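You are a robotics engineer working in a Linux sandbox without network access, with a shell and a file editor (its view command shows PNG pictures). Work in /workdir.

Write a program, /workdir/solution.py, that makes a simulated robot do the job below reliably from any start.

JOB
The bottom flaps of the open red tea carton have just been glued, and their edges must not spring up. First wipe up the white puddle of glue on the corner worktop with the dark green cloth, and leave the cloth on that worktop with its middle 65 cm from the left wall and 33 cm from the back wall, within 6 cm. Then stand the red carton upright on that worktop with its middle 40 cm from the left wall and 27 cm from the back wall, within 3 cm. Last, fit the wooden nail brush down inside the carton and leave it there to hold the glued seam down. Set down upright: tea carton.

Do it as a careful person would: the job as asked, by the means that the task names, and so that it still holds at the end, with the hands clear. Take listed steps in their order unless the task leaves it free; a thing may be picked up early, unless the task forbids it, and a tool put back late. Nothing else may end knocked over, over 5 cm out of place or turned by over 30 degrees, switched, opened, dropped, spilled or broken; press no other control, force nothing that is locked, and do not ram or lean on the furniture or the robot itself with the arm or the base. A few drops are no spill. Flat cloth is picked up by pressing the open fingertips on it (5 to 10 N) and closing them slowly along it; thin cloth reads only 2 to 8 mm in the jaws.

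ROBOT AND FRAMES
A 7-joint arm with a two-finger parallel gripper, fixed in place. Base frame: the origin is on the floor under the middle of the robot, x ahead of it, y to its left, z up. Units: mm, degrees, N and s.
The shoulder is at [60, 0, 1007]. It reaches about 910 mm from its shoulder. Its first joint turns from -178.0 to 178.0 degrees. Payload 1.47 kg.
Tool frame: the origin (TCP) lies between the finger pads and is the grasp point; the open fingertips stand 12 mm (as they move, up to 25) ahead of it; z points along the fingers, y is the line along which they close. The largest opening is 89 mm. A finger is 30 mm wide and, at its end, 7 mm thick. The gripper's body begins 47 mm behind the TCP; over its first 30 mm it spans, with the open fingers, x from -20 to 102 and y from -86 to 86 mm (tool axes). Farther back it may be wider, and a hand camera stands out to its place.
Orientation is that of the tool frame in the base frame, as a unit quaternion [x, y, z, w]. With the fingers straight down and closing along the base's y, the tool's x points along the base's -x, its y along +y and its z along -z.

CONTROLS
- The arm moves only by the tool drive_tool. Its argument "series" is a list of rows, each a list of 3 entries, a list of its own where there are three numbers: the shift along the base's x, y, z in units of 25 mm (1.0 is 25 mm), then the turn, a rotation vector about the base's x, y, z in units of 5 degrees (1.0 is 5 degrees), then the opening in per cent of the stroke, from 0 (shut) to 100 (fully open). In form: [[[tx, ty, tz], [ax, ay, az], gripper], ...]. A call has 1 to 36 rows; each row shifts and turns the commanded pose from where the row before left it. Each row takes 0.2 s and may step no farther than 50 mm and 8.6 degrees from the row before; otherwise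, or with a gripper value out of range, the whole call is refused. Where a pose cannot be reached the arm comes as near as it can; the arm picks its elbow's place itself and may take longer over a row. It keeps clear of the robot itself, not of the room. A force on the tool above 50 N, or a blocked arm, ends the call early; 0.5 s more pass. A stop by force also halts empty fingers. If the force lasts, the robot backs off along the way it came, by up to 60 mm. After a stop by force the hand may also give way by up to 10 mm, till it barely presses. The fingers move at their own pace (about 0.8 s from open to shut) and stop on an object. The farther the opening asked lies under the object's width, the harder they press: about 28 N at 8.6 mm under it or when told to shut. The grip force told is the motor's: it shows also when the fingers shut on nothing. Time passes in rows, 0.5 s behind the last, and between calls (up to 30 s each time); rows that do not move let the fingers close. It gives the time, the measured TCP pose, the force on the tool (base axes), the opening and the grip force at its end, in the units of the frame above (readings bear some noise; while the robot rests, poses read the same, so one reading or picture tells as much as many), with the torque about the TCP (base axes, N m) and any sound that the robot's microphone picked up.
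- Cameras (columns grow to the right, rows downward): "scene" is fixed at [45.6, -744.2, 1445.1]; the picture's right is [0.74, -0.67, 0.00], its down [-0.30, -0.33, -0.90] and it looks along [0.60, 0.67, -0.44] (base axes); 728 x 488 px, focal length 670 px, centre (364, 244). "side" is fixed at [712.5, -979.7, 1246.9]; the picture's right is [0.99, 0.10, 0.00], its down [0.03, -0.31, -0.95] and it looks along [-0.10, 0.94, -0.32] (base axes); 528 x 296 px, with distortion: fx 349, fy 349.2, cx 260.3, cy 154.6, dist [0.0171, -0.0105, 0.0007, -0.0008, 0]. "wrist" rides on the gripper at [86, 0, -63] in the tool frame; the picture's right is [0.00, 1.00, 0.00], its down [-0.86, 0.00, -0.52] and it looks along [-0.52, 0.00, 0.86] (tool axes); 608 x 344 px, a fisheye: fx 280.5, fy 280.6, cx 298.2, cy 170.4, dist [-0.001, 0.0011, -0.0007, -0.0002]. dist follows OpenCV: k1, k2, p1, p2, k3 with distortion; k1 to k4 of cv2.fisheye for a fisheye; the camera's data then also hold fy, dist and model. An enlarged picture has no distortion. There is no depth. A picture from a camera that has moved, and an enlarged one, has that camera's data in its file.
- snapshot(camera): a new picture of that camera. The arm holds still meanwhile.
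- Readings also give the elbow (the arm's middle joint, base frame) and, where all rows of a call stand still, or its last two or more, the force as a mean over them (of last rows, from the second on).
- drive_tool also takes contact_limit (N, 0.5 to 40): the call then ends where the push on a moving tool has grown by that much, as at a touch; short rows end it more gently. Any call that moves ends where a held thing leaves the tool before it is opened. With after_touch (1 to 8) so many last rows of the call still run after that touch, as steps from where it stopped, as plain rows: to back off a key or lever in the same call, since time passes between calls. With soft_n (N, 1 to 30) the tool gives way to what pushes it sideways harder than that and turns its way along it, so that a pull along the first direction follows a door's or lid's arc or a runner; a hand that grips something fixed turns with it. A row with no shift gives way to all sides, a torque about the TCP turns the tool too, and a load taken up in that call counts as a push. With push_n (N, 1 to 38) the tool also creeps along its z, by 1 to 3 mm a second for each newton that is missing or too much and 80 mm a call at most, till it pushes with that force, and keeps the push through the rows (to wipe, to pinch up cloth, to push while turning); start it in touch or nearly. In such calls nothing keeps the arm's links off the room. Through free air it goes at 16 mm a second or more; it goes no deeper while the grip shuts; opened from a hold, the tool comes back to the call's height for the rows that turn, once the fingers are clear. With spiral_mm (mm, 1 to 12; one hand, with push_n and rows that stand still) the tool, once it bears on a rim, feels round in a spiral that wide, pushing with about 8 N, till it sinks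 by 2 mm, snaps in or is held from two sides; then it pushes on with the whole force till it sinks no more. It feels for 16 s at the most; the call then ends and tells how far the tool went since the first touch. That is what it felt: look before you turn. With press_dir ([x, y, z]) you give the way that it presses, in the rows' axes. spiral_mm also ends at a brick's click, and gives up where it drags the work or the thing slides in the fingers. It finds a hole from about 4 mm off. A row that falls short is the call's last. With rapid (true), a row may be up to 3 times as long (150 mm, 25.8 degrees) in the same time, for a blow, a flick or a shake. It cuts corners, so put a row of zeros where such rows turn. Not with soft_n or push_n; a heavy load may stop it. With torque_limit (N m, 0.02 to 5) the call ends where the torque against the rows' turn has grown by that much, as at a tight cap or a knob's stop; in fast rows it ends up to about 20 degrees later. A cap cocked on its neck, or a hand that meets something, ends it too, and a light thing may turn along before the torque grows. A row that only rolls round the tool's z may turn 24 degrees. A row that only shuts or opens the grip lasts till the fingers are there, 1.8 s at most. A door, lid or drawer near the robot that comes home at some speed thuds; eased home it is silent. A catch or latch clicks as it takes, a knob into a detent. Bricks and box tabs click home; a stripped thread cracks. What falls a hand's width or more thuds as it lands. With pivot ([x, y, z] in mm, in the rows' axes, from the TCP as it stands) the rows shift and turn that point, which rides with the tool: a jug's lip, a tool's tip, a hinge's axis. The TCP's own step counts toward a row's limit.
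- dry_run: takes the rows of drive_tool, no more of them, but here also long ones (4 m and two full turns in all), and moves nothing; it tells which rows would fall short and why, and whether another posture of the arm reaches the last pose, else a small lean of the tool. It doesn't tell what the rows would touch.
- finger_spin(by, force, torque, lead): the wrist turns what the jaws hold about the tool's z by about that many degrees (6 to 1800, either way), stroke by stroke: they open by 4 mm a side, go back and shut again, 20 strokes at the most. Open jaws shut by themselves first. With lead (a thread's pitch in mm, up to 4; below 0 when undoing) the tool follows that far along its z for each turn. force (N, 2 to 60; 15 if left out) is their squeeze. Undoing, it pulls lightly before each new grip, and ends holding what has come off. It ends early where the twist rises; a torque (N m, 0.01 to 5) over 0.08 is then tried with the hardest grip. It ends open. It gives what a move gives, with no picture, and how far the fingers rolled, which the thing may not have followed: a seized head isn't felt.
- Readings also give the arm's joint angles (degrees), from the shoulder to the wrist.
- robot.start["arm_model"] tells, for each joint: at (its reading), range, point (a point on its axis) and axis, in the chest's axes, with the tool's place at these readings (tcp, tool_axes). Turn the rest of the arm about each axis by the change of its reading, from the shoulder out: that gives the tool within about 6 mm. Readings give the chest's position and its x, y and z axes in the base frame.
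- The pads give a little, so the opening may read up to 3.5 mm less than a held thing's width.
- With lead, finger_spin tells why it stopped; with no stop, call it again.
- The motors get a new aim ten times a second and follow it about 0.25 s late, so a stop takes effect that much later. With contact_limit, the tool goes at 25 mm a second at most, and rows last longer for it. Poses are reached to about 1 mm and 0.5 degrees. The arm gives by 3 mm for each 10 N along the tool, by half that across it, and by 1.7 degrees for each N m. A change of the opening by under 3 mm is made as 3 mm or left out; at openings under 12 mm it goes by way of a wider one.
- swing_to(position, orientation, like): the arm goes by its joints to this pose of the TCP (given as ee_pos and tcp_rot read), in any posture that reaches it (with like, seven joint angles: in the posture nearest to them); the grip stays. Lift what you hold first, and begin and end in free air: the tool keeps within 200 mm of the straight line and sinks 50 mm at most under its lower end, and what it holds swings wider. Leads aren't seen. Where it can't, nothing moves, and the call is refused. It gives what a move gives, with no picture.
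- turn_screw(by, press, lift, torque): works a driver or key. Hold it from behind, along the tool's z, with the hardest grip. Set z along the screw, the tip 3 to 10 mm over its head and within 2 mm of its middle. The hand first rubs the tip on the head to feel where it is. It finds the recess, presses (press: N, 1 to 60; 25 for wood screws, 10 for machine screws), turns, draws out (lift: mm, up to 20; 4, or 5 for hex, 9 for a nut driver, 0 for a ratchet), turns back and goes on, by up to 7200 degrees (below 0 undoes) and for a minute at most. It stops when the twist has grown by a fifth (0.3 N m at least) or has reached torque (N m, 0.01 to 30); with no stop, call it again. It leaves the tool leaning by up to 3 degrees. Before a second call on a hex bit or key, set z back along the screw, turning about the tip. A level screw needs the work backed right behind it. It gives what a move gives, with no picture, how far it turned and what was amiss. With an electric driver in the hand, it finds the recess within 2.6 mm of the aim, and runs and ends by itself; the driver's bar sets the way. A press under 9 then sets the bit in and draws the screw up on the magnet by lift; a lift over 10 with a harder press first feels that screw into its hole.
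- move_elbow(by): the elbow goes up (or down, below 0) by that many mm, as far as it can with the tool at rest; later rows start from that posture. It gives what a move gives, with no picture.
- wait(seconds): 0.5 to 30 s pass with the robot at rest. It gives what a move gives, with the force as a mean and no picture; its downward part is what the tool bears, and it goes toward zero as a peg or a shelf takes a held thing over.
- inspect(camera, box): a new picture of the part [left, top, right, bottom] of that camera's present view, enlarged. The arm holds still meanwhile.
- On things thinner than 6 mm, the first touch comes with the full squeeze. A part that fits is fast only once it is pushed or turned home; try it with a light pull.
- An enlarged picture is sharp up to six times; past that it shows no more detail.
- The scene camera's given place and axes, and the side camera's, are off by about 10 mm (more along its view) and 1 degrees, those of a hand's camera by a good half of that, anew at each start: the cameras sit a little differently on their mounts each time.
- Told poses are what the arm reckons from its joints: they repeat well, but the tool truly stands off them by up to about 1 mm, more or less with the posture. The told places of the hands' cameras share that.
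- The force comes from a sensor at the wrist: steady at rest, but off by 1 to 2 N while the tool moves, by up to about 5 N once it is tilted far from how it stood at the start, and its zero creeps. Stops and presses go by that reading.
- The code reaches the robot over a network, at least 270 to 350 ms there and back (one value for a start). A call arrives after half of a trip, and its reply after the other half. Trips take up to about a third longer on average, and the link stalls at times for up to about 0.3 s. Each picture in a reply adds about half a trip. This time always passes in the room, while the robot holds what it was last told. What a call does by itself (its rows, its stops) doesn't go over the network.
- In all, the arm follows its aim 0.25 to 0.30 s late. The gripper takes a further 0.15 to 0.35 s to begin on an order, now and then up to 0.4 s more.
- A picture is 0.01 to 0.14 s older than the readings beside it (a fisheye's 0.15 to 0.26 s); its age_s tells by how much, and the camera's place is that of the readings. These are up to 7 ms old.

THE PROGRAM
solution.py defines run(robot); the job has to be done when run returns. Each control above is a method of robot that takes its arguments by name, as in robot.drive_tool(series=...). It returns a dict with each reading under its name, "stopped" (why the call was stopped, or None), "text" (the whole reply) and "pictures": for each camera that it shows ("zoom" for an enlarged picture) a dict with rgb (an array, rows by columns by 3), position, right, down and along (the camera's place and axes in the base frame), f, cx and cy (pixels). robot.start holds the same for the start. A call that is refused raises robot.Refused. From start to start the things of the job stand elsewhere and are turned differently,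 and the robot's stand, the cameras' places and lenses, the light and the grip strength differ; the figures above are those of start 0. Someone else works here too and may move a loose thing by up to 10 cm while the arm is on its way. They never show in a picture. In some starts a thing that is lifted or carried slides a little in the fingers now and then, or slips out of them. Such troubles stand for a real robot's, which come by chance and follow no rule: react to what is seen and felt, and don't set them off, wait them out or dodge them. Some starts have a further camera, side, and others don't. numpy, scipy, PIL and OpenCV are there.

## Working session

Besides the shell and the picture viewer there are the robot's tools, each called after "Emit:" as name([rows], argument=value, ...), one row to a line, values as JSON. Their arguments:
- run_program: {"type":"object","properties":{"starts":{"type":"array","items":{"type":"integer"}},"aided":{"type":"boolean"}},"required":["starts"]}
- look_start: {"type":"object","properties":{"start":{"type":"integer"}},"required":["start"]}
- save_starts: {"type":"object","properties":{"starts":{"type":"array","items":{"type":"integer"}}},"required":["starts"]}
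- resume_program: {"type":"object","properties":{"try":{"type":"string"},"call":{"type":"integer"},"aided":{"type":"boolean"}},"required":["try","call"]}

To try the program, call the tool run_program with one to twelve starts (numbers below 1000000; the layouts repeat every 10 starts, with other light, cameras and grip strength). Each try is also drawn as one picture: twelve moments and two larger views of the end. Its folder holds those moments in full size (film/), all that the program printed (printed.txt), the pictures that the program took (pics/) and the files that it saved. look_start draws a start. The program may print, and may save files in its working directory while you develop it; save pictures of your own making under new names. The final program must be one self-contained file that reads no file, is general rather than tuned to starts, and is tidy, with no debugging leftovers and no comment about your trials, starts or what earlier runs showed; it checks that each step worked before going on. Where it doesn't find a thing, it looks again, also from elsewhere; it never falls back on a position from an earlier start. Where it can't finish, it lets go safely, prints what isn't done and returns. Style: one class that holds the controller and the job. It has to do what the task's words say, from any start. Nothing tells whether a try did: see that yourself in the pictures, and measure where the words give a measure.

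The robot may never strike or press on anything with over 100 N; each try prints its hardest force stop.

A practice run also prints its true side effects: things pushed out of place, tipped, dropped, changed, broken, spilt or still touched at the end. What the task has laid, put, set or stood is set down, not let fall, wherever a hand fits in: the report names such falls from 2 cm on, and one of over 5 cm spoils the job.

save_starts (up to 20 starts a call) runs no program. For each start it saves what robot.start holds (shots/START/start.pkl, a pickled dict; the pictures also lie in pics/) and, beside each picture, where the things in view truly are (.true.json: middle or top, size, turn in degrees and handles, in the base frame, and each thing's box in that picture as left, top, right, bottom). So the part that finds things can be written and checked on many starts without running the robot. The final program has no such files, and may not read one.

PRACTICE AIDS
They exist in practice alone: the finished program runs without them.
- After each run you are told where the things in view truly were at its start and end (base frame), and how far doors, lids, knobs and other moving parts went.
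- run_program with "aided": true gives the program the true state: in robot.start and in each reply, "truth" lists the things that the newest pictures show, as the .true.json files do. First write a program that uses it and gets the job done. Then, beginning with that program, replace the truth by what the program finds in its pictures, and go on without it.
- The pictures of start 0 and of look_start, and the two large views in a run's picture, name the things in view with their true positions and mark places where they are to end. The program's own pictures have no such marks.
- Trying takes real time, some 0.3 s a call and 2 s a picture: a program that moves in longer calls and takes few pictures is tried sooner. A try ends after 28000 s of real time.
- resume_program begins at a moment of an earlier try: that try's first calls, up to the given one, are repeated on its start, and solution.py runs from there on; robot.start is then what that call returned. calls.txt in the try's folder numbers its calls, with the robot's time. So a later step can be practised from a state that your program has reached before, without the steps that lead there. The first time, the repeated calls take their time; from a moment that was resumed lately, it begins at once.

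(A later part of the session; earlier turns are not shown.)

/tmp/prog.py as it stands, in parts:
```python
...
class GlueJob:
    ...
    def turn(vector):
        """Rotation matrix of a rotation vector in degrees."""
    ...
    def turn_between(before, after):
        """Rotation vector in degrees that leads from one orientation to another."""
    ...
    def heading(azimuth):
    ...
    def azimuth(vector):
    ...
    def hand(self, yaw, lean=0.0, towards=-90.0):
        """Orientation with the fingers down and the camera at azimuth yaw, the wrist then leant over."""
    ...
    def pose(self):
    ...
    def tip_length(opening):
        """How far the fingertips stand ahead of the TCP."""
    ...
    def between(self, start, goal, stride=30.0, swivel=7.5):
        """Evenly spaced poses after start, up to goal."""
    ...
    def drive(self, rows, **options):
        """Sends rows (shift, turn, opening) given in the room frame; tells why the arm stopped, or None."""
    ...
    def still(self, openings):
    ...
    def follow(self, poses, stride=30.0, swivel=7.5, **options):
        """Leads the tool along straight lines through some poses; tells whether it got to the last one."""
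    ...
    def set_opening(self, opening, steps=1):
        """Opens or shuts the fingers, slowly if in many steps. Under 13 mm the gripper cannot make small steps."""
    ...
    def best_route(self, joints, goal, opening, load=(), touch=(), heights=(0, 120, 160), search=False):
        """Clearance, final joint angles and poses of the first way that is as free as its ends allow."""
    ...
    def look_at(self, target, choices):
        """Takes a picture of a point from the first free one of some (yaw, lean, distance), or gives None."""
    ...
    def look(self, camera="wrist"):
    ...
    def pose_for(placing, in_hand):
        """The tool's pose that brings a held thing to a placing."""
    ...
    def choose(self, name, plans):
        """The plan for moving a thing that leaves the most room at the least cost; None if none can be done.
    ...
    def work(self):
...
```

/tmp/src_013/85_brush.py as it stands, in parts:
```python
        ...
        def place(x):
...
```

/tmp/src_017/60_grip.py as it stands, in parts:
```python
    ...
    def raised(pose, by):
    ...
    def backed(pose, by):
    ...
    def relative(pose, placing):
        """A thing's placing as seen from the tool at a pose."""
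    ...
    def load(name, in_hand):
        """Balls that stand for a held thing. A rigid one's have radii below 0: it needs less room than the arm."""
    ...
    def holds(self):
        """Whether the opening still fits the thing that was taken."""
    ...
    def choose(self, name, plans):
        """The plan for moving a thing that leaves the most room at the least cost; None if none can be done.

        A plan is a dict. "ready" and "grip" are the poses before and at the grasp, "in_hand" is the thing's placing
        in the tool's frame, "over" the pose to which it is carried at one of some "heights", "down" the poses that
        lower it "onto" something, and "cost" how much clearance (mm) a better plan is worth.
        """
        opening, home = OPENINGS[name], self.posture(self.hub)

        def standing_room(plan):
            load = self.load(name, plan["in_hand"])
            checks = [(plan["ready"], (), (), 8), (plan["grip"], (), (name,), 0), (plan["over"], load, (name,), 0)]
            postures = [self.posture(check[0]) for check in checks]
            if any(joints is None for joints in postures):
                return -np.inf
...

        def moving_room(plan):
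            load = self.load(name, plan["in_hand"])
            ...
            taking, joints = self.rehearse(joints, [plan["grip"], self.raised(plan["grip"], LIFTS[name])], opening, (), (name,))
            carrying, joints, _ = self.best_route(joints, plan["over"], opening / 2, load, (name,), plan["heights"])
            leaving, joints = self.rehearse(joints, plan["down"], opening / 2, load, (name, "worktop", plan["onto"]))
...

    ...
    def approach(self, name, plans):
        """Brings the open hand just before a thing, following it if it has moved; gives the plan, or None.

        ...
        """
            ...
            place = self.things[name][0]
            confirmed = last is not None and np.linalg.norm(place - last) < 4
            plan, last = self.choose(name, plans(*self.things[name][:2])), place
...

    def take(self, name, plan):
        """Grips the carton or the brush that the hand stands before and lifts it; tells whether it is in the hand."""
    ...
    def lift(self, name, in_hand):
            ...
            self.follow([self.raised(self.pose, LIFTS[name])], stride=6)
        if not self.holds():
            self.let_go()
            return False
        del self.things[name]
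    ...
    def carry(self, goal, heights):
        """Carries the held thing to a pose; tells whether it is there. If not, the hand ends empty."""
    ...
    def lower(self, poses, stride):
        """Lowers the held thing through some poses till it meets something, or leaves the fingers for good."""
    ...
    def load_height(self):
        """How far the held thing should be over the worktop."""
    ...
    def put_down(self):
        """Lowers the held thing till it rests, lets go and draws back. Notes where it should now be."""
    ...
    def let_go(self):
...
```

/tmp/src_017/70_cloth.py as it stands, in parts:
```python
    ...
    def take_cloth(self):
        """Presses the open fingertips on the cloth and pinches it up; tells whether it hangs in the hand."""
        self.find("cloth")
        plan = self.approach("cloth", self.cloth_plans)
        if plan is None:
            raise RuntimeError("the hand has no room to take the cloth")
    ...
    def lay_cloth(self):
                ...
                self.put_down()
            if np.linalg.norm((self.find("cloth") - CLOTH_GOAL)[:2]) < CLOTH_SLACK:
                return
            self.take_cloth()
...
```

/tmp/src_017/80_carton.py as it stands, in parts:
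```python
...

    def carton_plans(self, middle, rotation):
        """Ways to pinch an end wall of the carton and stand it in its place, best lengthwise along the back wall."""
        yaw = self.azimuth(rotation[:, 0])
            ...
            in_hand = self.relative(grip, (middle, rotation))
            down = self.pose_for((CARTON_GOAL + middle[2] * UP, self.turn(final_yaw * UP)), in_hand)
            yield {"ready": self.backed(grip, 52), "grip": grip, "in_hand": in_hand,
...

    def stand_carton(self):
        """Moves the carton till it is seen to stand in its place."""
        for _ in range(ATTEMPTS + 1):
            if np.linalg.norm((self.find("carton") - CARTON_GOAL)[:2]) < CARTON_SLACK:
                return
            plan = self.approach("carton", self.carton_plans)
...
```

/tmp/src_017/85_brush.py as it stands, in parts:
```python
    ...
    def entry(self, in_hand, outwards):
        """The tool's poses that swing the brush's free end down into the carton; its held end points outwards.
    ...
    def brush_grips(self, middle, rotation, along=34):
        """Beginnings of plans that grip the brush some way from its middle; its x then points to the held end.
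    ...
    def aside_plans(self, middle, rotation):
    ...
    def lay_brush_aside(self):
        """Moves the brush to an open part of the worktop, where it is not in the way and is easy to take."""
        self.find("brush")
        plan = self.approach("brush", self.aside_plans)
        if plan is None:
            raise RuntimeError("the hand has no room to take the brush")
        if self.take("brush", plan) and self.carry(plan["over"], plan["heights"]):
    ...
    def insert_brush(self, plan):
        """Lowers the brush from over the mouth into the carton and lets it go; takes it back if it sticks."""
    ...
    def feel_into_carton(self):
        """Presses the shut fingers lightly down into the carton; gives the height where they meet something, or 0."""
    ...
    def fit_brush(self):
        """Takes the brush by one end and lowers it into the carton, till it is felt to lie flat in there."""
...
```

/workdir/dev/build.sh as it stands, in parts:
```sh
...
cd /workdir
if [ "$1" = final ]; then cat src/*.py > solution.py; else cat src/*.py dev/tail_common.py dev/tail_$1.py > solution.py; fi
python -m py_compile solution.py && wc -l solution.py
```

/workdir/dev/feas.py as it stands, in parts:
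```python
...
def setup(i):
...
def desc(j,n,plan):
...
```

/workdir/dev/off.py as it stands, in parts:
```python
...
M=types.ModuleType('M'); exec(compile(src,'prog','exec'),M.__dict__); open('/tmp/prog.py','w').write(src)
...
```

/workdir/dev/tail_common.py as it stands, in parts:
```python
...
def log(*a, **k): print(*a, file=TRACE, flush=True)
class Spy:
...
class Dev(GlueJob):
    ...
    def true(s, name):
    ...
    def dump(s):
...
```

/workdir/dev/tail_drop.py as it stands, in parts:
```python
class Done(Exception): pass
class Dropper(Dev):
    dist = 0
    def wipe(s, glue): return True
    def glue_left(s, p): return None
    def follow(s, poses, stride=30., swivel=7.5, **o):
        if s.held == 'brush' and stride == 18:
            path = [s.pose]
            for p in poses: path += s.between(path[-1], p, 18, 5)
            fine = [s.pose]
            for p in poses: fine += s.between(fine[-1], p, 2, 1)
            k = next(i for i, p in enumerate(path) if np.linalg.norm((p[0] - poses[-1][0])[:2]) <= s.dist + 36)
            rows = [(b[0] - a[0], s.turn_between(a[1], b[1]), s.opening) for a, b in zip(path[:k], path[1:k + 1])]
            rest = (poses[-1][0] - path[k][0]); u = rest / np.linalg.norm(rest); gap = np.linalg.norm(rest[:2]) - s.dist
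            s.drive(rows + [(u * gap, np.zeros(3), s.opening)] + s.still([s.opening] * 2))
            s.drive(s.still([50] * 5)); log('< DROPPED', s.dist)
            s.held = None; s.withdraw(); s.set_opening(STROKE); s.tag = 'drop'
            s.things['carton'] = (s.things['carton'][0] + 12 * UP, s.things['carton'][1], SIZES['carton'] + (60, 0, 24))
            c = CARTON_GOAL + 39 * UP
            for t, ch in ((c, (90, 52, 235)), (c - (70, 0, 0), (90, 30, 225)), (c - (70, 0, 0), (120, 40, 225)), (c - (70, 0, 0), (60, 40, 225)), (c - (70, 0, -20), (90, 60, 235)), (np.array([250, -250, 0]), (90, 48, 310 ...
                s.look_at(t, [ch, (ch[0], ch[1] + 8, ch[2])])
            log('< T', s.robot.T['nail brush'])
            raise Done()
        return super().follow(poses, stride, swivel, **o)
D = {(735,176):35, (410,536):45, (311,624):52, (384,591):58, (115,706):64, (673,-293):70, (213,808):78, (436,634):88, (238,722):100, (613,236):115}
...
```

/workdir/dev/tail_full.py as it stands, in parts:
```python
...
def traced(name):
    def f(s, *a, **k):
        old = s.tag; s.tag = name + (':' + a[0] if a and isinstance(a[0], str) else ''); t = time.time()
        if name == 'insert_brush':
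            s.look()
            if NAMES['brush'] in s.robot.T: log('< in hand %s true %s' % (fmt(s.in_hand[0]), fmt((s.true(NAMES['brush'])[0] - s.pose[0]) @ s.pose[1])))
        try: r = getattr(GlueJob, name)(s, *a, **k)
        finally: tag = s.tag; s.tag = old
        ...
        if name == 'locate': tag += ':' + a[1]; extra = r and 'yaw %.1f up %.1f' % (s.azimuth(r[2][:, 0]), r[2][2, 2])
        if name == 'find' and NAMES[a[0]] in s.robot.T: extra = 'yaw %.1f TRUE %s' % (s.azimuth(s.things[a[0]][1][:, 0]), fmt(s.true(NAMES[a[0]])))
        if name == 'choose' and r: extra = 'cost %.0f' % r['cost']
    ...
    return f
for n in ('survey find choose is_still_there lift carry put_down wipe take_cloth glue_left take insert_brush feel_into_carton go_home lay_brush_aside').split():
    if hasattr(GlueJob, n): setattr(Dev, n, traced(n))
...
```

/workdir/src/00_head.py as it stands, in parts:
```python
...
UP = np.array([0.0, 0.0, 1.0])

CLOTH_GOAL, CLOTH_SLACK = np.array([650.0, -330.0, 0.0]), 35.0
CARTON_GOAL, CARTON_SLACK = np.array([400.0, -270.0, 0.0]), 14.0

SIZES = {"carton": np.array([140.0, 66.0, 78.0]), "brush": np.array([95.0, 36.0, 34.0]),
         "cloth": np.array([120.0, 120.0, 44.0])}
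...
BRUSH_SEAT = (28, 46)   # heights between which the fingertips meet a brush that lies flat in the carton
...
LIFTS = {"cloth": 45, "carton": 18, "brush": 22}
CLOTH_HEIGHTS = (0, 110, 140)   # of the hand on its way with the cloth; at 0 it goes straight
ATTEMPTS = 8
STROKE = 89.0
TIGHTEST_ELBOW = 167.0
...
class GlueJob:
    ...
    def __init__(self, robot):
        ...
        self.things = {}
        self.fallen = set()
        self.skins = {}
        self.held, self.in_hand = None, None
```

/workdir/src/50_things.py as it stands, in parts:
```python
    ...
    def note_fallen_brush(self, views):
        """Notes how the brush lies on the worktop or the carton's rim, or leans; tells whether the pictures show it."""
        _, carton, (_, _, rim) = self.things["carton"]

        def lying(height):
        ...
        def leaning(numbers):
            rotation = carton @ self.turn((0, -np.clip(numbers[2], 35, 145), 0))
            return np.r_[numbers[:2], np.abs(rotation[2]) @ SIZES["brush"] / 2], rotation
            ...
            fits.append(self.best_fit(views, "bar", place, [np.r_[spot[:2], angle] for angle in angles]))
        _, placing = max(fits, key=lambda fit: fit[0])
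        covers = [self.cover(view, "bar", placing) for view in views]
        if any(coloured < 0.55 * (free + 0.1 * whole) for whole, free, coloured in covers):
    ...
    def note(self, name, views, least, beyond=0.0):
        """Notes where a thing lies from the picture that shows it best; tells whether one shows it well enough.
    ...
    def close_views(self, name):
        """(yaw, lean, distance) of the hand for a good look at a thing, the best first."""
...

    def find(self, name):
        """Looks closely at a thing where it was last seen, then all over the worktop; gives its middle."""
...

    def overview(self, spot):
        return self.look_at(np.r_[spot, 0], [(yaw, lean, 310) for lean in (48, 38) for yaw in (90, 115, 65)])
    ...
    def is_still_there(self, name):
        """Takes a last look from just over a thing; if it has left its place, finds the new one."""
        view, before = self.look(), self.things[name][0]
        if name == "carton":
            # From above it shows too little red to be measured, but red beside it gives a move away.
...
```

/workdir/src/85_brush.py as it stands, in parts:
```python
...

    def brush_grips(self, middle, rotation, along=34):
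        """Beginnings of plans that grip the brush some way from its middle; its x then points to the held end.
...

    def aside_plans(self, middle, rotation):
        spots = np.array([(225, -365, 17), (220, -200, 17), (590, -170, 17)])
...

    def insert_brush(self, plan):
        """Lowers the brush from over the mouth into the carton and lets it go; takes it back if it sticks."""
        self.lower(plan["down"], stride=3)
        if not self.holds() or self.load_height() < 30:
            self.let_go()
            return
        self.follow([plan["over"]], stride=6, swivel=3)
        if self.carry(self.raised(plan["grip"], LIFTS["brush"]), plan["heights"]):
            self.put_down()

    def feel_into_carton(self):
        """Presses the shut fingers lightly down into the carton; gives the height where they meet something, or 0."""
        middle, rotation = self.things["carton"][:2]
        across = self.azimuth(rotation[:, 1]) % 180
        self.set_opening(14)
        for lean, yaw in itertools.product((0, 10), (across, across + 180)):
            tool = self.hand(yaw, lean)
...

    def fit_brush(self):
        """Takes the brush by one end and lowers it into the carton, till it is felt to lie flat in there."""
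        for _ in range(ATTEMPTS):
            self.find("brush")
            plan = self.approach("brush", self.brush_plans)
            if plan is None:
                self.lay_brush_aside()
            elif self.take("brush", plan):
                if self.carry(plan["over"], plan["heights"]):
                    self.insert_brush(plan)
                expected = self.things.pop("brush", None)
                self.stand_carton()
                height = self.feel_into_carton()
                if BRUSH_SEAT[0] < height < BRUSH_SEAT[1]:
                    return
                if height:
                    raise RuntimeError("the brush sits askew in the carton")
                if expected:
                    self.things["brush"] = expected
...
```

```bash
cd /workdir && python - <<'EOF'
p='src/50_things.py'; s=open(p).read()
s=s.replace('''        _, carton, (_, _, rim) = self.things["carton"]
''','''        carton, lengthwise, (_, _, rim) = self.things["carton"]
''')
s=s.replace("rotation = carton @ self.turn((0, -np.clip(numbers[2], 35, 145), 0))","rotation = lengthwise @ self.turn((0, -np.clip(numbers[2], 40, 140), 0))")
s=s.replace('''        _, placing = max(fits, key=lambda fit: fit[0])
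        covers''','''        borne = [fit for fit in fits[1:] if np.all(np.abs((fit[1][0] - carton) @ lengthwise)[:2] < (110, 45))]
        _, placing = max(fits[:1] + borne, key=lambda fit: fit[0])
        covers''')
a=s.index("    def find(self, name):"); b=s.index("    def overview")
s=s[:a]+'''    def search(self, name):
        """Looks closely at a thing where it was last seen, then all over the worktop; tells whether it is seen."""
        self.set_opening(STROKE)
        if name == "brush" and self.brush_fell:
            return self.search_fallen_brush()
        overviews = list(OVERVIEWS)
        for _ in range(8):
            if name in self.things:
                expected = self.things[name][0]
                view = self.look_at(expected, self.close_views(name))
                for other in set(self.things) - {name}:
                    self.note(other, [view], 0.75, beyond=25)
                if self.note(name, [view], 0.55):
                    if np.linalg.norm(self.things[name][0] - expected) < 45:
                        return True
                    continue
            while overviews and not self.note(name, [self.overview(overviews.pop(0))], 0.45):
                pass
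        return False

    def search_fallen_brush(self):
        """Looks all over the worktop for the brush, then measures it from two sides; tells whether it is seen."""
        for view in filter(None, map(self.overview, OVERVIEWS)):
            self.note("carton", [view], 0.75, beyond=25)
            if self.note_fallen_brush([view]):
                target = np.r_[self.things["brush"][0][:2], 35]
                sides = [self.look_at(target, [(yaw, lean, 240) for lean in (45, 55, 35) for yaw in yaws])
                         for yaws in ((125, 145, 105), (55, 35, 75))]
                if self.note_fallen_brush([view, *filter(None, sides)]):
                    return True
        self.things.pop("brush", None)
        return False

    def find(self, name):
        """The middle of a thing, freshly measured."""
        if not self.search(name):
            raise RuntimeError(f"the {name} is not to be found")
        return self.things[name][0]

'''+s[b:]
s=s.replace('''        view, before = self.look(), self.things[name][0]
''','''        if name == "brush" and self.brush_fell:
            return True     # One picture does not measure it; if it has gone, the fingers will tell.
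        view, before = self.look(), self.things[name][0]
''')
open(p,'w').write(s)

p='src/00_head.py'; s=open(p).read()
s=s.replace("        self.fallen = set()\n","        self.brush_fell = False\n")
s=s.replace('''ATTEMPTS = 8
''','''OVERVIEWS = ((250, -250), (550, -300), (130, -220), (400, -200), (720, -280))     # looked at in a search
ATTEMPTS = 8
''')
open(p,'w').write(s)

p='src/60_grip.py'; s=open(p).read()
s=s.replace('''        if not self.holds():
            self.fallen.add(self.held)
''','''        self.brush_fell |= self.held == "brush" and not self.holds()
''')
s=s.replace("np.linalg.norm(place - last) < 4","np.linalg.norm(place - last) < 10")
s=s.replace('''        lower it "onto" something, and "cost" how much clearance (mm) a better plan is worth.
''','''        lower it "onto" something, and "cost" how much clearance (mm) a better plan is worth. "within" names what the
        thing is in from the beginning, if anything.
''')
s=s.replace('''            checks = [(plan["ready"], (), (), 8), (plan["grip"], (), (name,), 0), (plan["over"], load, (name,), 0)]
''','''            checks = [(plan["ready"], (), (), 8), (plan["grip"], (), (name,), 0),
                      (plan["over"], load, (name, plan.get("within")), 0)]
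''')
s=s.replace('''            load = self.load(name, plan["in_hand"])
            joints = self.best_route(home''','''            load, touch = self.load(name, plan["in_hand"]), (name, plan.get("within"))
            joints = self.best_route(home''')
s=s.replace('''opening / 2, load, (name,), plan["heights"])''','''opening / 2, load, touch, plan["heights"])''')
open(p,'w').write(s)

p='src/85_brush.py'; s=open(p).read()
a=s.index("    def brush_grips"); b=s.index("    def aside_plans")
s=s[:a]+'''    def brush_grips(self, middle, rotation, along):
        """Beginnings of plans that grip the brush some way from its middle; its x then points to the held end.

        Fingers that come a little from the side roll the brush square to themselves as they shut.
        """
        frames = [rotation * signs for signs in ((1, 1, 1), (-1, -1, 1), (1, -1, -1))]
        for frame in (frame for frame in frames if min(frame[2, 0], frame[2, 2]) > -0.2):
            for lean, roll, yaw in itertools.product((15, 25, 5, 35, -8), (0, 15, -15), (0, 180)):
                tool = self.hand(yaw, lean + 35 * frame[2, 0], 0)
                pads = middle + frame @ (along, 0, (7 if self.brush_fell else 10) + abs(roll * lean) / 150)
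                square, grip = (self.backed((pads, frame @ self.turn((by, 0, 0)) @ tool), self.tip_length(36) - 8)
                                for by in (0, roll))
                yield {"ready": self.backed(grip, 45), "grip": grip, "in_hand": self.relative(square, (middle, frame)),
                       "cost": abs(lean - 15) / 5 + abs(roll) * 0.7}

    def brush_plans(self, middle, rotation):
        """Ways to bring the brush into the carton; one that leans in it already is only laid flatter."""
        carton, lengthwise, size = self.things["carton"]
        inside = np.all(np.abs((middle - carton) @ lengthwise) < size / 2)
        for plan, way in itertools.product(self.brush_grips(middle, rotation, 45 if inside else 34), (1, -1)):
            poses = self.entry(plan["in_hand"], way * lengthwise[:, 0])
            if not inside:
                yield dict(plan, over=poses[0], heights=(0, poses[0][0][2]), down=poses[1:], onto="carton")
            elif np.linalg.norm(self.turn_between(plan["grip"][1], poses[-1][1])) < 60:
                yield dict(plan, over=self.raised(poses[-1], 12), heights=(0,), down=poses[-1:], onto="carton",
                           within="carton")

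'''+s[b:]
a=s.index("    def insert_brush"); b=s.index("    def feel_into")
s=s[:a]+'''    def insert_brush(self, plan):
        """Carries the brush over the mouth and lowers it in, or back if it sticks; tells whether it went in."""
        if "within" in plan:
            self.lower([plan["over"]], stride=3)
        elif not self.carry(plan["over"], plan["heights"]):
            return False
        self.lower(plan["down"], stride=3)
        if not self.holds() or "within" in plan or self.load_height() < 30:
            self.let_go()
            return True
        self.follow([plan["over"]], stride=6, swivel=3)
        if self.carry(self.raised(plan["grip"], LIFTS["brush"]), plan["heights"]):
            self.put_down()
        return False

'''+s[b:]
a=s.index("    def fit_brush")
s=s[:a]+'''    def fit_brush(self):
        """Takes the brush by one end and lowers it into the carton, till it is felt to lie flat in there.

        The tea bags hide a brush that lies in the carton, so one that is not to be seen is felt for, too.
        """
        for _ in range(ATTEMPTS):
            if self.search("brush"):
                plan = self.approach("brush", self.brush_plans)
                if plan is None:
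                    self.lay_brush_aside()
                if not (plan and self.take("brush", plan) and self.insert_brush(plan)):
                    continue
            before = self.things["carton"][0]
            if np.linalg.norm(self.find("carton") - before) < 25 and BRUSH_SEAT[0] < self.feel_into_carton() < BRUSH_SEAT[1]:
                return
            self.brush_fell = True
        raise RuntimeError("the brush does not get to lie in the carton")
'''
open(p,'w').write(s)
EOF
OMP_NUM_THREADS=1 dev/py /tmp/br2.py | cut -c1-60; cat dev/feas.py
```

```text
018_start0 true [ 131. -314.   16.] 134 0
    3: [ 1 -1  2] y134 t0    1: [1 0 2] y136 t0    1: [ 0 -2
018_start1 true [ 424. -263.   51.] 177 122
    3: [ 7 -1  0] y180 t66    1: [13 18 -7] y180 t40    1: [
018_start2 true [ 419. -276.   21.] 175 180
    3: no    1: no    1: no    1: no    1: no
018_start3 true [ 346. -254.   96.] 2 3
    3: [-1  0  1] y0 t0    1: [-1 -1  1] y1 t0    1: [-1  0 
018_start4 true [ 232. -324.   18.] 1 0
    3: [1 1 0] y1 t0    1: [-1  2  0] y2 t0    1: [ 0 -1  0]
018_start5 true [ 226. -261.   19.] 177 180
    3: [ 2 -3 -1] y177 t0    1: [ 2 -2 -1] y176 t0    1: [ 3
018_start6 true [ 227. -270.   18.] 11 180
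    3: [ 1 -1  0] y11 t0    1: [ 5 -2  0] y9 t0    1: [2 0 0
018_start7 true [ 301. -322.   18.] 97 77
    3: [-1 -2  0] y99 t0    1: [-1  4  0] y95 t0    1: [ 2 -
018_start8 true [ 215. -221.   18.] 119 180
    3: [ 2 -4  0] y118 t0    1: [ 4 -4  0] y119 t0    1: [ 3
018_start9 true [ 278. -304.   18.] 9 77
    3: [ 1 -1  0] y10 t0    1: [18  5 26] y1 t40    1: [ 2 -
017_start7 true [ 313. -272.   48.] 1 90
    3: [-1 -2  0] y1 t89    1: [0 0 1] y1 t86    1: [10 -6  
017_start5 true [ 368. -268.   50.] 1 72
    1: [ 12 -29  47] y124 t0    1: [ 12 -29  47] y124 t0
017_start4 true [ 284. -239.   19.] 98 90
    2: [ 0  0 -1] y100 t0    1: [ 80 -75  78] y164 t0    1: 
from off import *
import time,itertools,sys
from multiprocessing import Pool
N=int(sys.argv[1])
def setup(i):
    st=pickle.load(open(f'/workdir/shots/{i}/start.pkl','rb')); T=truth(i); j=job(st); trueframe(j,T)
    for n,k in (('carton','tea box'),('brush','nail brush'),('cloth','dark green cloth')):
        p=j.to_room(T[k]['centre']); p[2]=M.SIZES[n][2]/2
        j.things[n]=(p,j.turn((T[k].get('yaw',0)-T['corner worktop']['yaw'])*UP),M.SIZES[n]*1)
    j.things['cloth']=(M.CLOTH_GOAL+22*UP,np.eye(3),M.SIZES['cloth'])
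    return j
def valid(j,n):
    p,R,s=j.things[n]; pts=p+(np.array(list(itertools.product(np.linspace(-.5,.5,9),np.linspace(-.5,.5,5),[0])))*s)@R.T
    if pts[:,0].min()<3 or pts[:,1].min()<-438 or pts[:,1].max()>-90: return False
    for m,(q,Q,t) in j.things.items():
        if m!=n and (np.abs((pts-q)@Q)[:,:2]<t[:2]/2+5).all(1).any(): return False
    return True
def displace(j,n,rng):
    old=j.things[n]
    for _ in range(100):
        j.things[n]=(old[0]+j.heading(rng.uniform(0,360))*rng.uniform(30,100),j.turn(rng.uniform(-30,30)*UP)@old[1],old[2])
        if valid(j,n): return
    j.things[n]=old
def desc(j,n,plan):
    if plan is None: return 'NONE'
    y,t=j.yaw_and_tilt(plan['grip'][1]); y2,t2=j.yaw_and_tilt(plan['down'][-1][1])
    return 'yaw%.0f t%.0f->%.0f t%.0f c%.0f'%(y,np.linalg.norm(t),y2,np.linalg.norm(t2),plan['cost'])
def one(i):
    rng=np.random.RandomState(i); out=[]; j=setup(i); t=time.time()
    s='%d carton %s'%(i,desc(j,'carton',j.choose('carton',j.carton_plans(*j.things['carton'][:2]))))
    bad=[]
    for k in range(N):
        j=setup(i); displace(j,'carton',rng)
        if j.choose('carton',j.carton_plans(*j.things['carton'][:2])) is None:
            b=j.things.pop('brush'); ok=j.choose('carton',j.carton_plans(*j.things['carton'][:2])) is not None
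            bad.append(('c',j.things['carton'][0][:2].round().tolist(),round(j.azimuth(j.things['carton'][1][:,0])),ok))
    for k in range(N+1):
        j=setup(i); j.things['carton']=(M.CARTON_GOAL+39*UP,j.turn(1*UP),M.SIZES['carton'])
        if k: displace(j,'brush',rng)
        t=time.time(); plan=j.choose('brush',j.brush_plans(*j.things['brush'][:2]))
        if k==0: s+=' | brush %s %.1fs'%(desc(j,'brush',plan),time.time()-t)
        if plan is None:
            ok=j.choose('brush',j.aside_plans(*j.things['brush'][:2])) is not None
            bad.append(('b',j.things['brush'][0][:2].round().tolist(),round(j.azimuth(j.things['brush'][1][:,0])),ok))
    return s+' '+str(bad)
if __name__=='__main__':
    for r in Pool(2).map(one,range(10)): print(r)
```

```bash
cd /workdir && python - <<'EOF'
p='src/00_head.py'; s=open(p).read()
s=s.replace('''CLOTH_GOAL, CLOTH_SLACK = np.array([650.0, -330.0, 0.0]), 35.0
CARTON_GOAL, CARTON_SLACK = np.array([400.0, -270.0, 0.0]), 14.0
''','''CLOTH_GOAL, CARTON_GOAL = np.array([650.0, -330.0, 0.0]), np.array([400.0, -270.0, 0.0])
PLACES = {"cloth": (CLOTH_GOAL, 35.0), "carton": (CARTON_GOAL, 14.0)}    # and how near a thing must be seen to it
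''')
open(p,'w').write(s)
p='src/50_things.py'; s=open(p).read()
s=s.replace('''    def overview(self, spot):''','''    def is_in_place(self, name):
        goal, slack = PLACES[name]
        return np.linalg.norm((self.things[name][0] - goal)[:2]) < slack

    def overview(self, spot):''')
open(p,'w').write(s)
p='src/70_cloth.py'; s=open(p).read()
s=s.replace('''            if np.linalg.norm((self.find("cloth") - CLOTH_GOAL)[:2]) < CLOTH_SLACK:
''','''            self.find("cloth")
            if self.is_in_place("cloth"):
''')
open(p,'w').write(s)
p='src/80_carton.py'; s=open(p).read()
s=s.replace('''            if np.linalg.norm((self.find("carton") - CARTON_GOAL)[:2]) < CARTON_SLACK:
''','''            self.find("carton")
            if self.is_in_place("carton"):
''')
open(p,'w').write(s)
p='src/85_brush.py'; s=open(p).read()
s=s.replace("(7 if self.brush_fell else 10)","(4 if self.brush_fell else 10)")
a=s.index("    def fit_brush")
s=s[:a]+'''    def move_brush(self):
        """Does the next thing that brings the brush, just seen, into the carton; tells whether it went in."""
        if not self.is_in_place("carton"):
            self.stand_carton()
            return False
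        plan = self.approach("brush", self.brush_plans)
        if plan is None:
            self.lay_brush_aside()
            return False
        return self.take("brush", plan) and self.insert_brush(plan)

    def fit_brush(self):
        """Takes the brush by one end and lowers it into the carton, till it is felt to lie flat in there.

        The carton's contents hide a brush that lies in it, so one that is not to be seen is felt for, too.
        """
        for _ in range(ATTEMPTS):
            if not self.search("brush") or self.move_brush():
                self.find("carton")
                if BRUSH_SEAT[0] < self.feel_into_carton() < BRUSH_SEAT[1]:
                    return
                self.brush_fell = True
        raise RuntimeError("the brush does not get to lie in the carton")
'''
open(p,'w').write(s)
EOF
cat > /tmp/f2.py <<'EOF'
from feas0 import *
def P(x,y,z,yaw,tilt):
    return lambda j:(np.array([x,y,z if z else 47.5*np.sin(np.radians(tilt))+17*abs(np.cos(np.radians(tilt)))]),j.turn(yaw*UP)@j.turn((0,-tilt,0)),M.SIZES['brush'])
C={'in58':P(424,-265,0,0,58),'in66':P(431,-265,0,0,66),'in108':P(368,-268,0,0,108),'in130':P(380,-268,0,0,130),'stand':P(313,-272,0,0,90),'leanout':P(300,-272,0,0,70),'perch':P(346,-254,97,2,0),'side1':P(301,-322,18,97,0),'side2':P(278,-304,18,9,0),'side3':P(284,-239,18,98,0),'tight':P(305,-270,18,90,0),'along':P(380,-325,18,0,0)}
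def one(i):
    s='%d'%i
    for n,f in C.items():
        j=setup(i); j.things['carton']=(M.CARTON_GOAL+39*UP,j.turn(1*UP),M.SIZES['carton']); j.brush_fell=True; j.things['brush']=f(j)
        plan=j.choose('brush',j.brush_plans(*j.things['brush'][:2]))
        d=desc(j,'brush',plan)
        if plan is None: d='aside '+desc(j,'b',j.choose('brush',j.aside_plans(*j.things['brush'][:2])))
        else:
            b=j.load('brush',plan['in_hand']); p,R=plan['down'][-1]; d+=' foot%.0f'%(p+b[:,:3]@R.T)[:,2].min()
        s+='\n   %s: %s'%(n,d)
    return s
for r in Pool(2).map(one,(0,2,5,8)): print(r)
EOF
sed -e '/^N=/d' -e '/^def one/,$d' dev/feas.py > dev/feas0.py; OMP_NUM_THREADS=1 dev/py /tmp/f2.py; OMP_NUM_THREADS=1 dev/py dev/feas.py 0
```

```text
0
   in58: yaw180 t3->181 t8 c2 foot8
   in66: yaw180 t29->181 t10 c2 foot9
   in108: yaw180 t24->181 t1 c0 foot6
   in130: aside NONE
   stand: yaw180 t40->181 t3 c0 foot15
   leanout: yaw0 t32->1 t9 c2 foot16
   perch: yaw2 t35->1 t12 c4 foot17
   side1: yaw97 t15->181 t32 c0 foot21
   side2: yaw9 t15->181 t32 c0 foot21
   side3: yaw98 t5->1 t42 c2 foot22
   tight: aside NONE
   along: aside NONE
2
   in58: yaw0 t7->1 t18 c4 foot10
   in66: yaw13 t21->1 t0 c10 foot5
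   in108: yaw0 t24->1 t1 c0 foot6
   in130: aside NONE
   stand: yaw180 t40->181 t3 c0 foot15
   leanout: yaw180 t32->181 t9 c2 foot16
   perch: yaw2 t35->1 t12 c4 foot17
   side1: yaw97 t15->181 t32 c0 foot21
   side2: yaw189 t5->1 t42 c2 foot22
   side3: yaw98 t8->181 t55 c5 foot23
   tight: aside NONE
   along: aside NONE
5
   in58: yaw0 t7->1 t18 c4 foot10
   in66: yaw13 t21->1 t0 c10 foot5
   in108: yaw180 t24->181 t1 c0 foot6
   in130: aside NONE
   stand: yaw180 t40->181 t3 c0 foot15
   leanout: yaw180 t32->181 t9 c2 foot16
   perch: yaw2 t35->1 t12 c4 foot17
   side1: yaw97 t15->181 t32 c0 foot21
   side2: yaw189 t5->1 t42 c2 foot22
   side3: yaw98 t8->181 t55 c5 foot23
   tight: aside NONE
   along: aside NONE
8
   in58: yaw0 t13->1 t2 c0 foot7
   in66: yaw180 t19->181 t0 c0 foot6
   in108: yaw0 t24->1 t1 c0 foot6
   in130: aside NONE
   stand: yaw180 t20->181 t23 c4 foot19
   leanout: yaw0 t32->1 t9 c2 foot16
   perch: yaw182 t25->181 t22 c2 foot19
   side1: yaw97 t15->181 t32 c0 foot21
   side2: yaw9 t15->181 t32 c0 foot21
   side3: yaw98 t8->1 t55 c5 foot23
   tight: aside NONE
   along: aside NONE
0 carton yaw92 t25->92 t25 c0 | brush yaw111 t15->181 t32 c0 2.0s []
1 carton yaw92 t25->92 t25 c0 | brush yaw126 t15->181 t32 c0 1.4s []
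2 carton yaw92 t25->92 t25 c0 | brush yaw6 t15->1 t32 c0 1.5s []
3 carton yaw92 t25->92 t25 c0 | brush yaw199 t38->181 t12 c14 4.4s []
4 carton yaw92 t25->92 t25 c0 | brush yaw215 t15->181 t32 c0 1.4s []
5 carton yaw92 t25->92 t25 c0 | brush yaw-22 t15->1 t32 c0 1.2s []
6 carton yaw92 t34->92 t34 c1 | brush yaw181 t15->181 t32 c0 1.1s []
7 carton yaw92 t25->92 t25 c0 | brush yaw42 t15->1 t32 c0 1.1s []
8 carton yaw92 t25->92 t25 c0 | brush yaw56 t15->181 t32 c0 1.1s []
9 carton yaw92 t25->92 t25 c0 | brush yaw204 t15->181 t32 c0 1.6s []
```

```bash
cd /workdir && python - <<'EOF'
p='src/80_carton.py'; s=open(p).read()
s=s.replace('''    def carton_plans(self, middle, rotation):
        """Ways to pinch an end wall of the carton and stand it in its place, best lengthwise along the back wall."""''','''    def carton_plans(self, middle, rotation, goal):
        """Ways to pinch an end wall of the carton and stand it at a goal, best lengthwise along the back wall."""''')
s=s.replace("self.pose_for((CARTON_GOAL + middle[2] * UP, self.turn(final_yaw * UP)), in_hand)","self.pose_for((np.r_[goal[:2], middle[2]], self.turn(final_yaw * UP)), in_hand)")
a=s.index("    def stand_carton")
s=s[:a]+'''    def move_carton(self, goal):
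        """Takes the carton and stands it at a goal; tells whether there was room to try."""
        plan = self.approach("carton", lambda middle, rotation: self.carton_plans(middle, rotation, goal))
        if plan and self.take("carton", plan) and self.carry(plan["over"], plan["heights"]):
            self.put_down()
        return plan is not None

    def stand_carton(self):
        """Moves the carton till it is seen to stand in its place."""
        for _ in range(ATTEMPTS + 1):
            self.find("carton")
            if self.is_in_place("carton"):
                return
            if not self.move_carton(CARTON_GOAL):
                if "brush" not in self.things:
                    raise RuntimeError("the hand has no room to move the carton")
                self.lay_brush_aside()
        raise RuntimeError("the carton does not get to its place")
'''
open(p,'w').write(s)
p='src/85_brush.py'; s=open(p).read()
s=s.replace('''        self.find("brush")
        plan = self.approach("brush", self.aside_plans)
        if plan is None:
''','''        away = self.heading(self.azimuth(self.things["carton"][0] - self.find("brush")))
        plan = self.approach("brush", self.aside_plans)
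        if plan is None and self.move_carton(self.things["carton"][0] + 70 * away):
            self.find("brush")
            plan = self.approach("brush", self.aside_plans)
        if plan is None:
''')
open(p,'w').write(s)
p='dev/feas.py'; s=open(p).read()
s=s.replace("j.carton_plans(*j.things['carton'][:2])","j.carton_plans(*j.things['carton'][:2],M.CARTON_GOAL)")
open(p,'w').write(s)

# harness
p='dev/tail_common.py'; s=open(p).read()
s=s.replace("""        if name == 'insert_brush':
            s.look()
            if NAMES['brush'] in s.robot.T: log('< in hand %s true %s' % (fmt(s.in_hand[0]), fmt((s.true(NAMES['brush'])[0] - s.pose[0]) @ s.pose[1])))
""","""        if name == 'insert_brush': log('< width', s.state['grip_width'])
""")
s=s.replace("if name == 'find' and NAMES[a[0]] in s.robot.T: extra = 'yaw %.1f TRUE %s' % (s.azimuth(s.things[a[0]][1][:, 0]), fmt(s.true(NAMES[a[0]])))",
 "if name == 'search' and r: extra = '%s yaw %.1f up %.2f TRUE %s' % (fmt(s.things[a[0]][0]), s.azimuth(s.things[a[0]][1][:, 0]), s.things[a[0]][1][2, 0], NAMES[a[0]] in s.robot.T and fmt(s.true(NAMES[a[0]])))")
s=s.replace("'survey find choose","'survey search choose")
open(p,'w').write(s)
open('dev/tail_drop.py','w').write('''class Dropper(Dev):
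    dist = 0
    def wipe(s, glue): return True
    def glue_left(s, p): return None
    def follow(s, poses, stride=30., swivel=7.5, **o):
        if s.held == 'brush' and stride == 18 and s.dist:
            path = [s.pose]
            for p in poses: path += s.between(path[-1], p, 18, 5)
            k = next(i for i, p in enumerate(path) if np.linalg.norm((p[0] - poses[-1][0])[:2]) <= s.dist + 36)
            rows = [(b[0] - a[0], s.turn_between(a[1], b[1]), s.opening) for a, b in zip(path[:k], path[1:k + 1])]
            rest = (poses[-1][0] - path[k][0]); u = rest / np.linalg.norm(rest); gap = np.linalg.norm(rest[:2]) - s.dist
            s.drive(rows + [(u * gap, np.zeros(3), s.opening)] + s.still([s.opening] * 2))
            s.drive(s.still([50] * 5)); log('< DROPPED', s.dist); s.dist = 0
            return False
        return super().follow(poses, stride, swivel, **o)
D = {(735,176):42, (410,536):45, (311,624):48, (384,591):58, (115,706):64, (673,-293):45, (213,808):78, (436,634):70, (238,722):100, (613,236):115}
def run(robot):
    spy = Spy(robot); j = Dropper(spy); spy.job = j
    c = np.array(spy.T['tea box']['centre'][:2]); j.dist = min(D.items(), key=lambda f: np.linalg.norm(c - f[0]))[1]
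    try: j.work()
    except Exception: print(traceback.format_exc()[-900:])
    j.dump()
''')
EOF
dev/build.sh drop
```

```text
1408 solution.py
```

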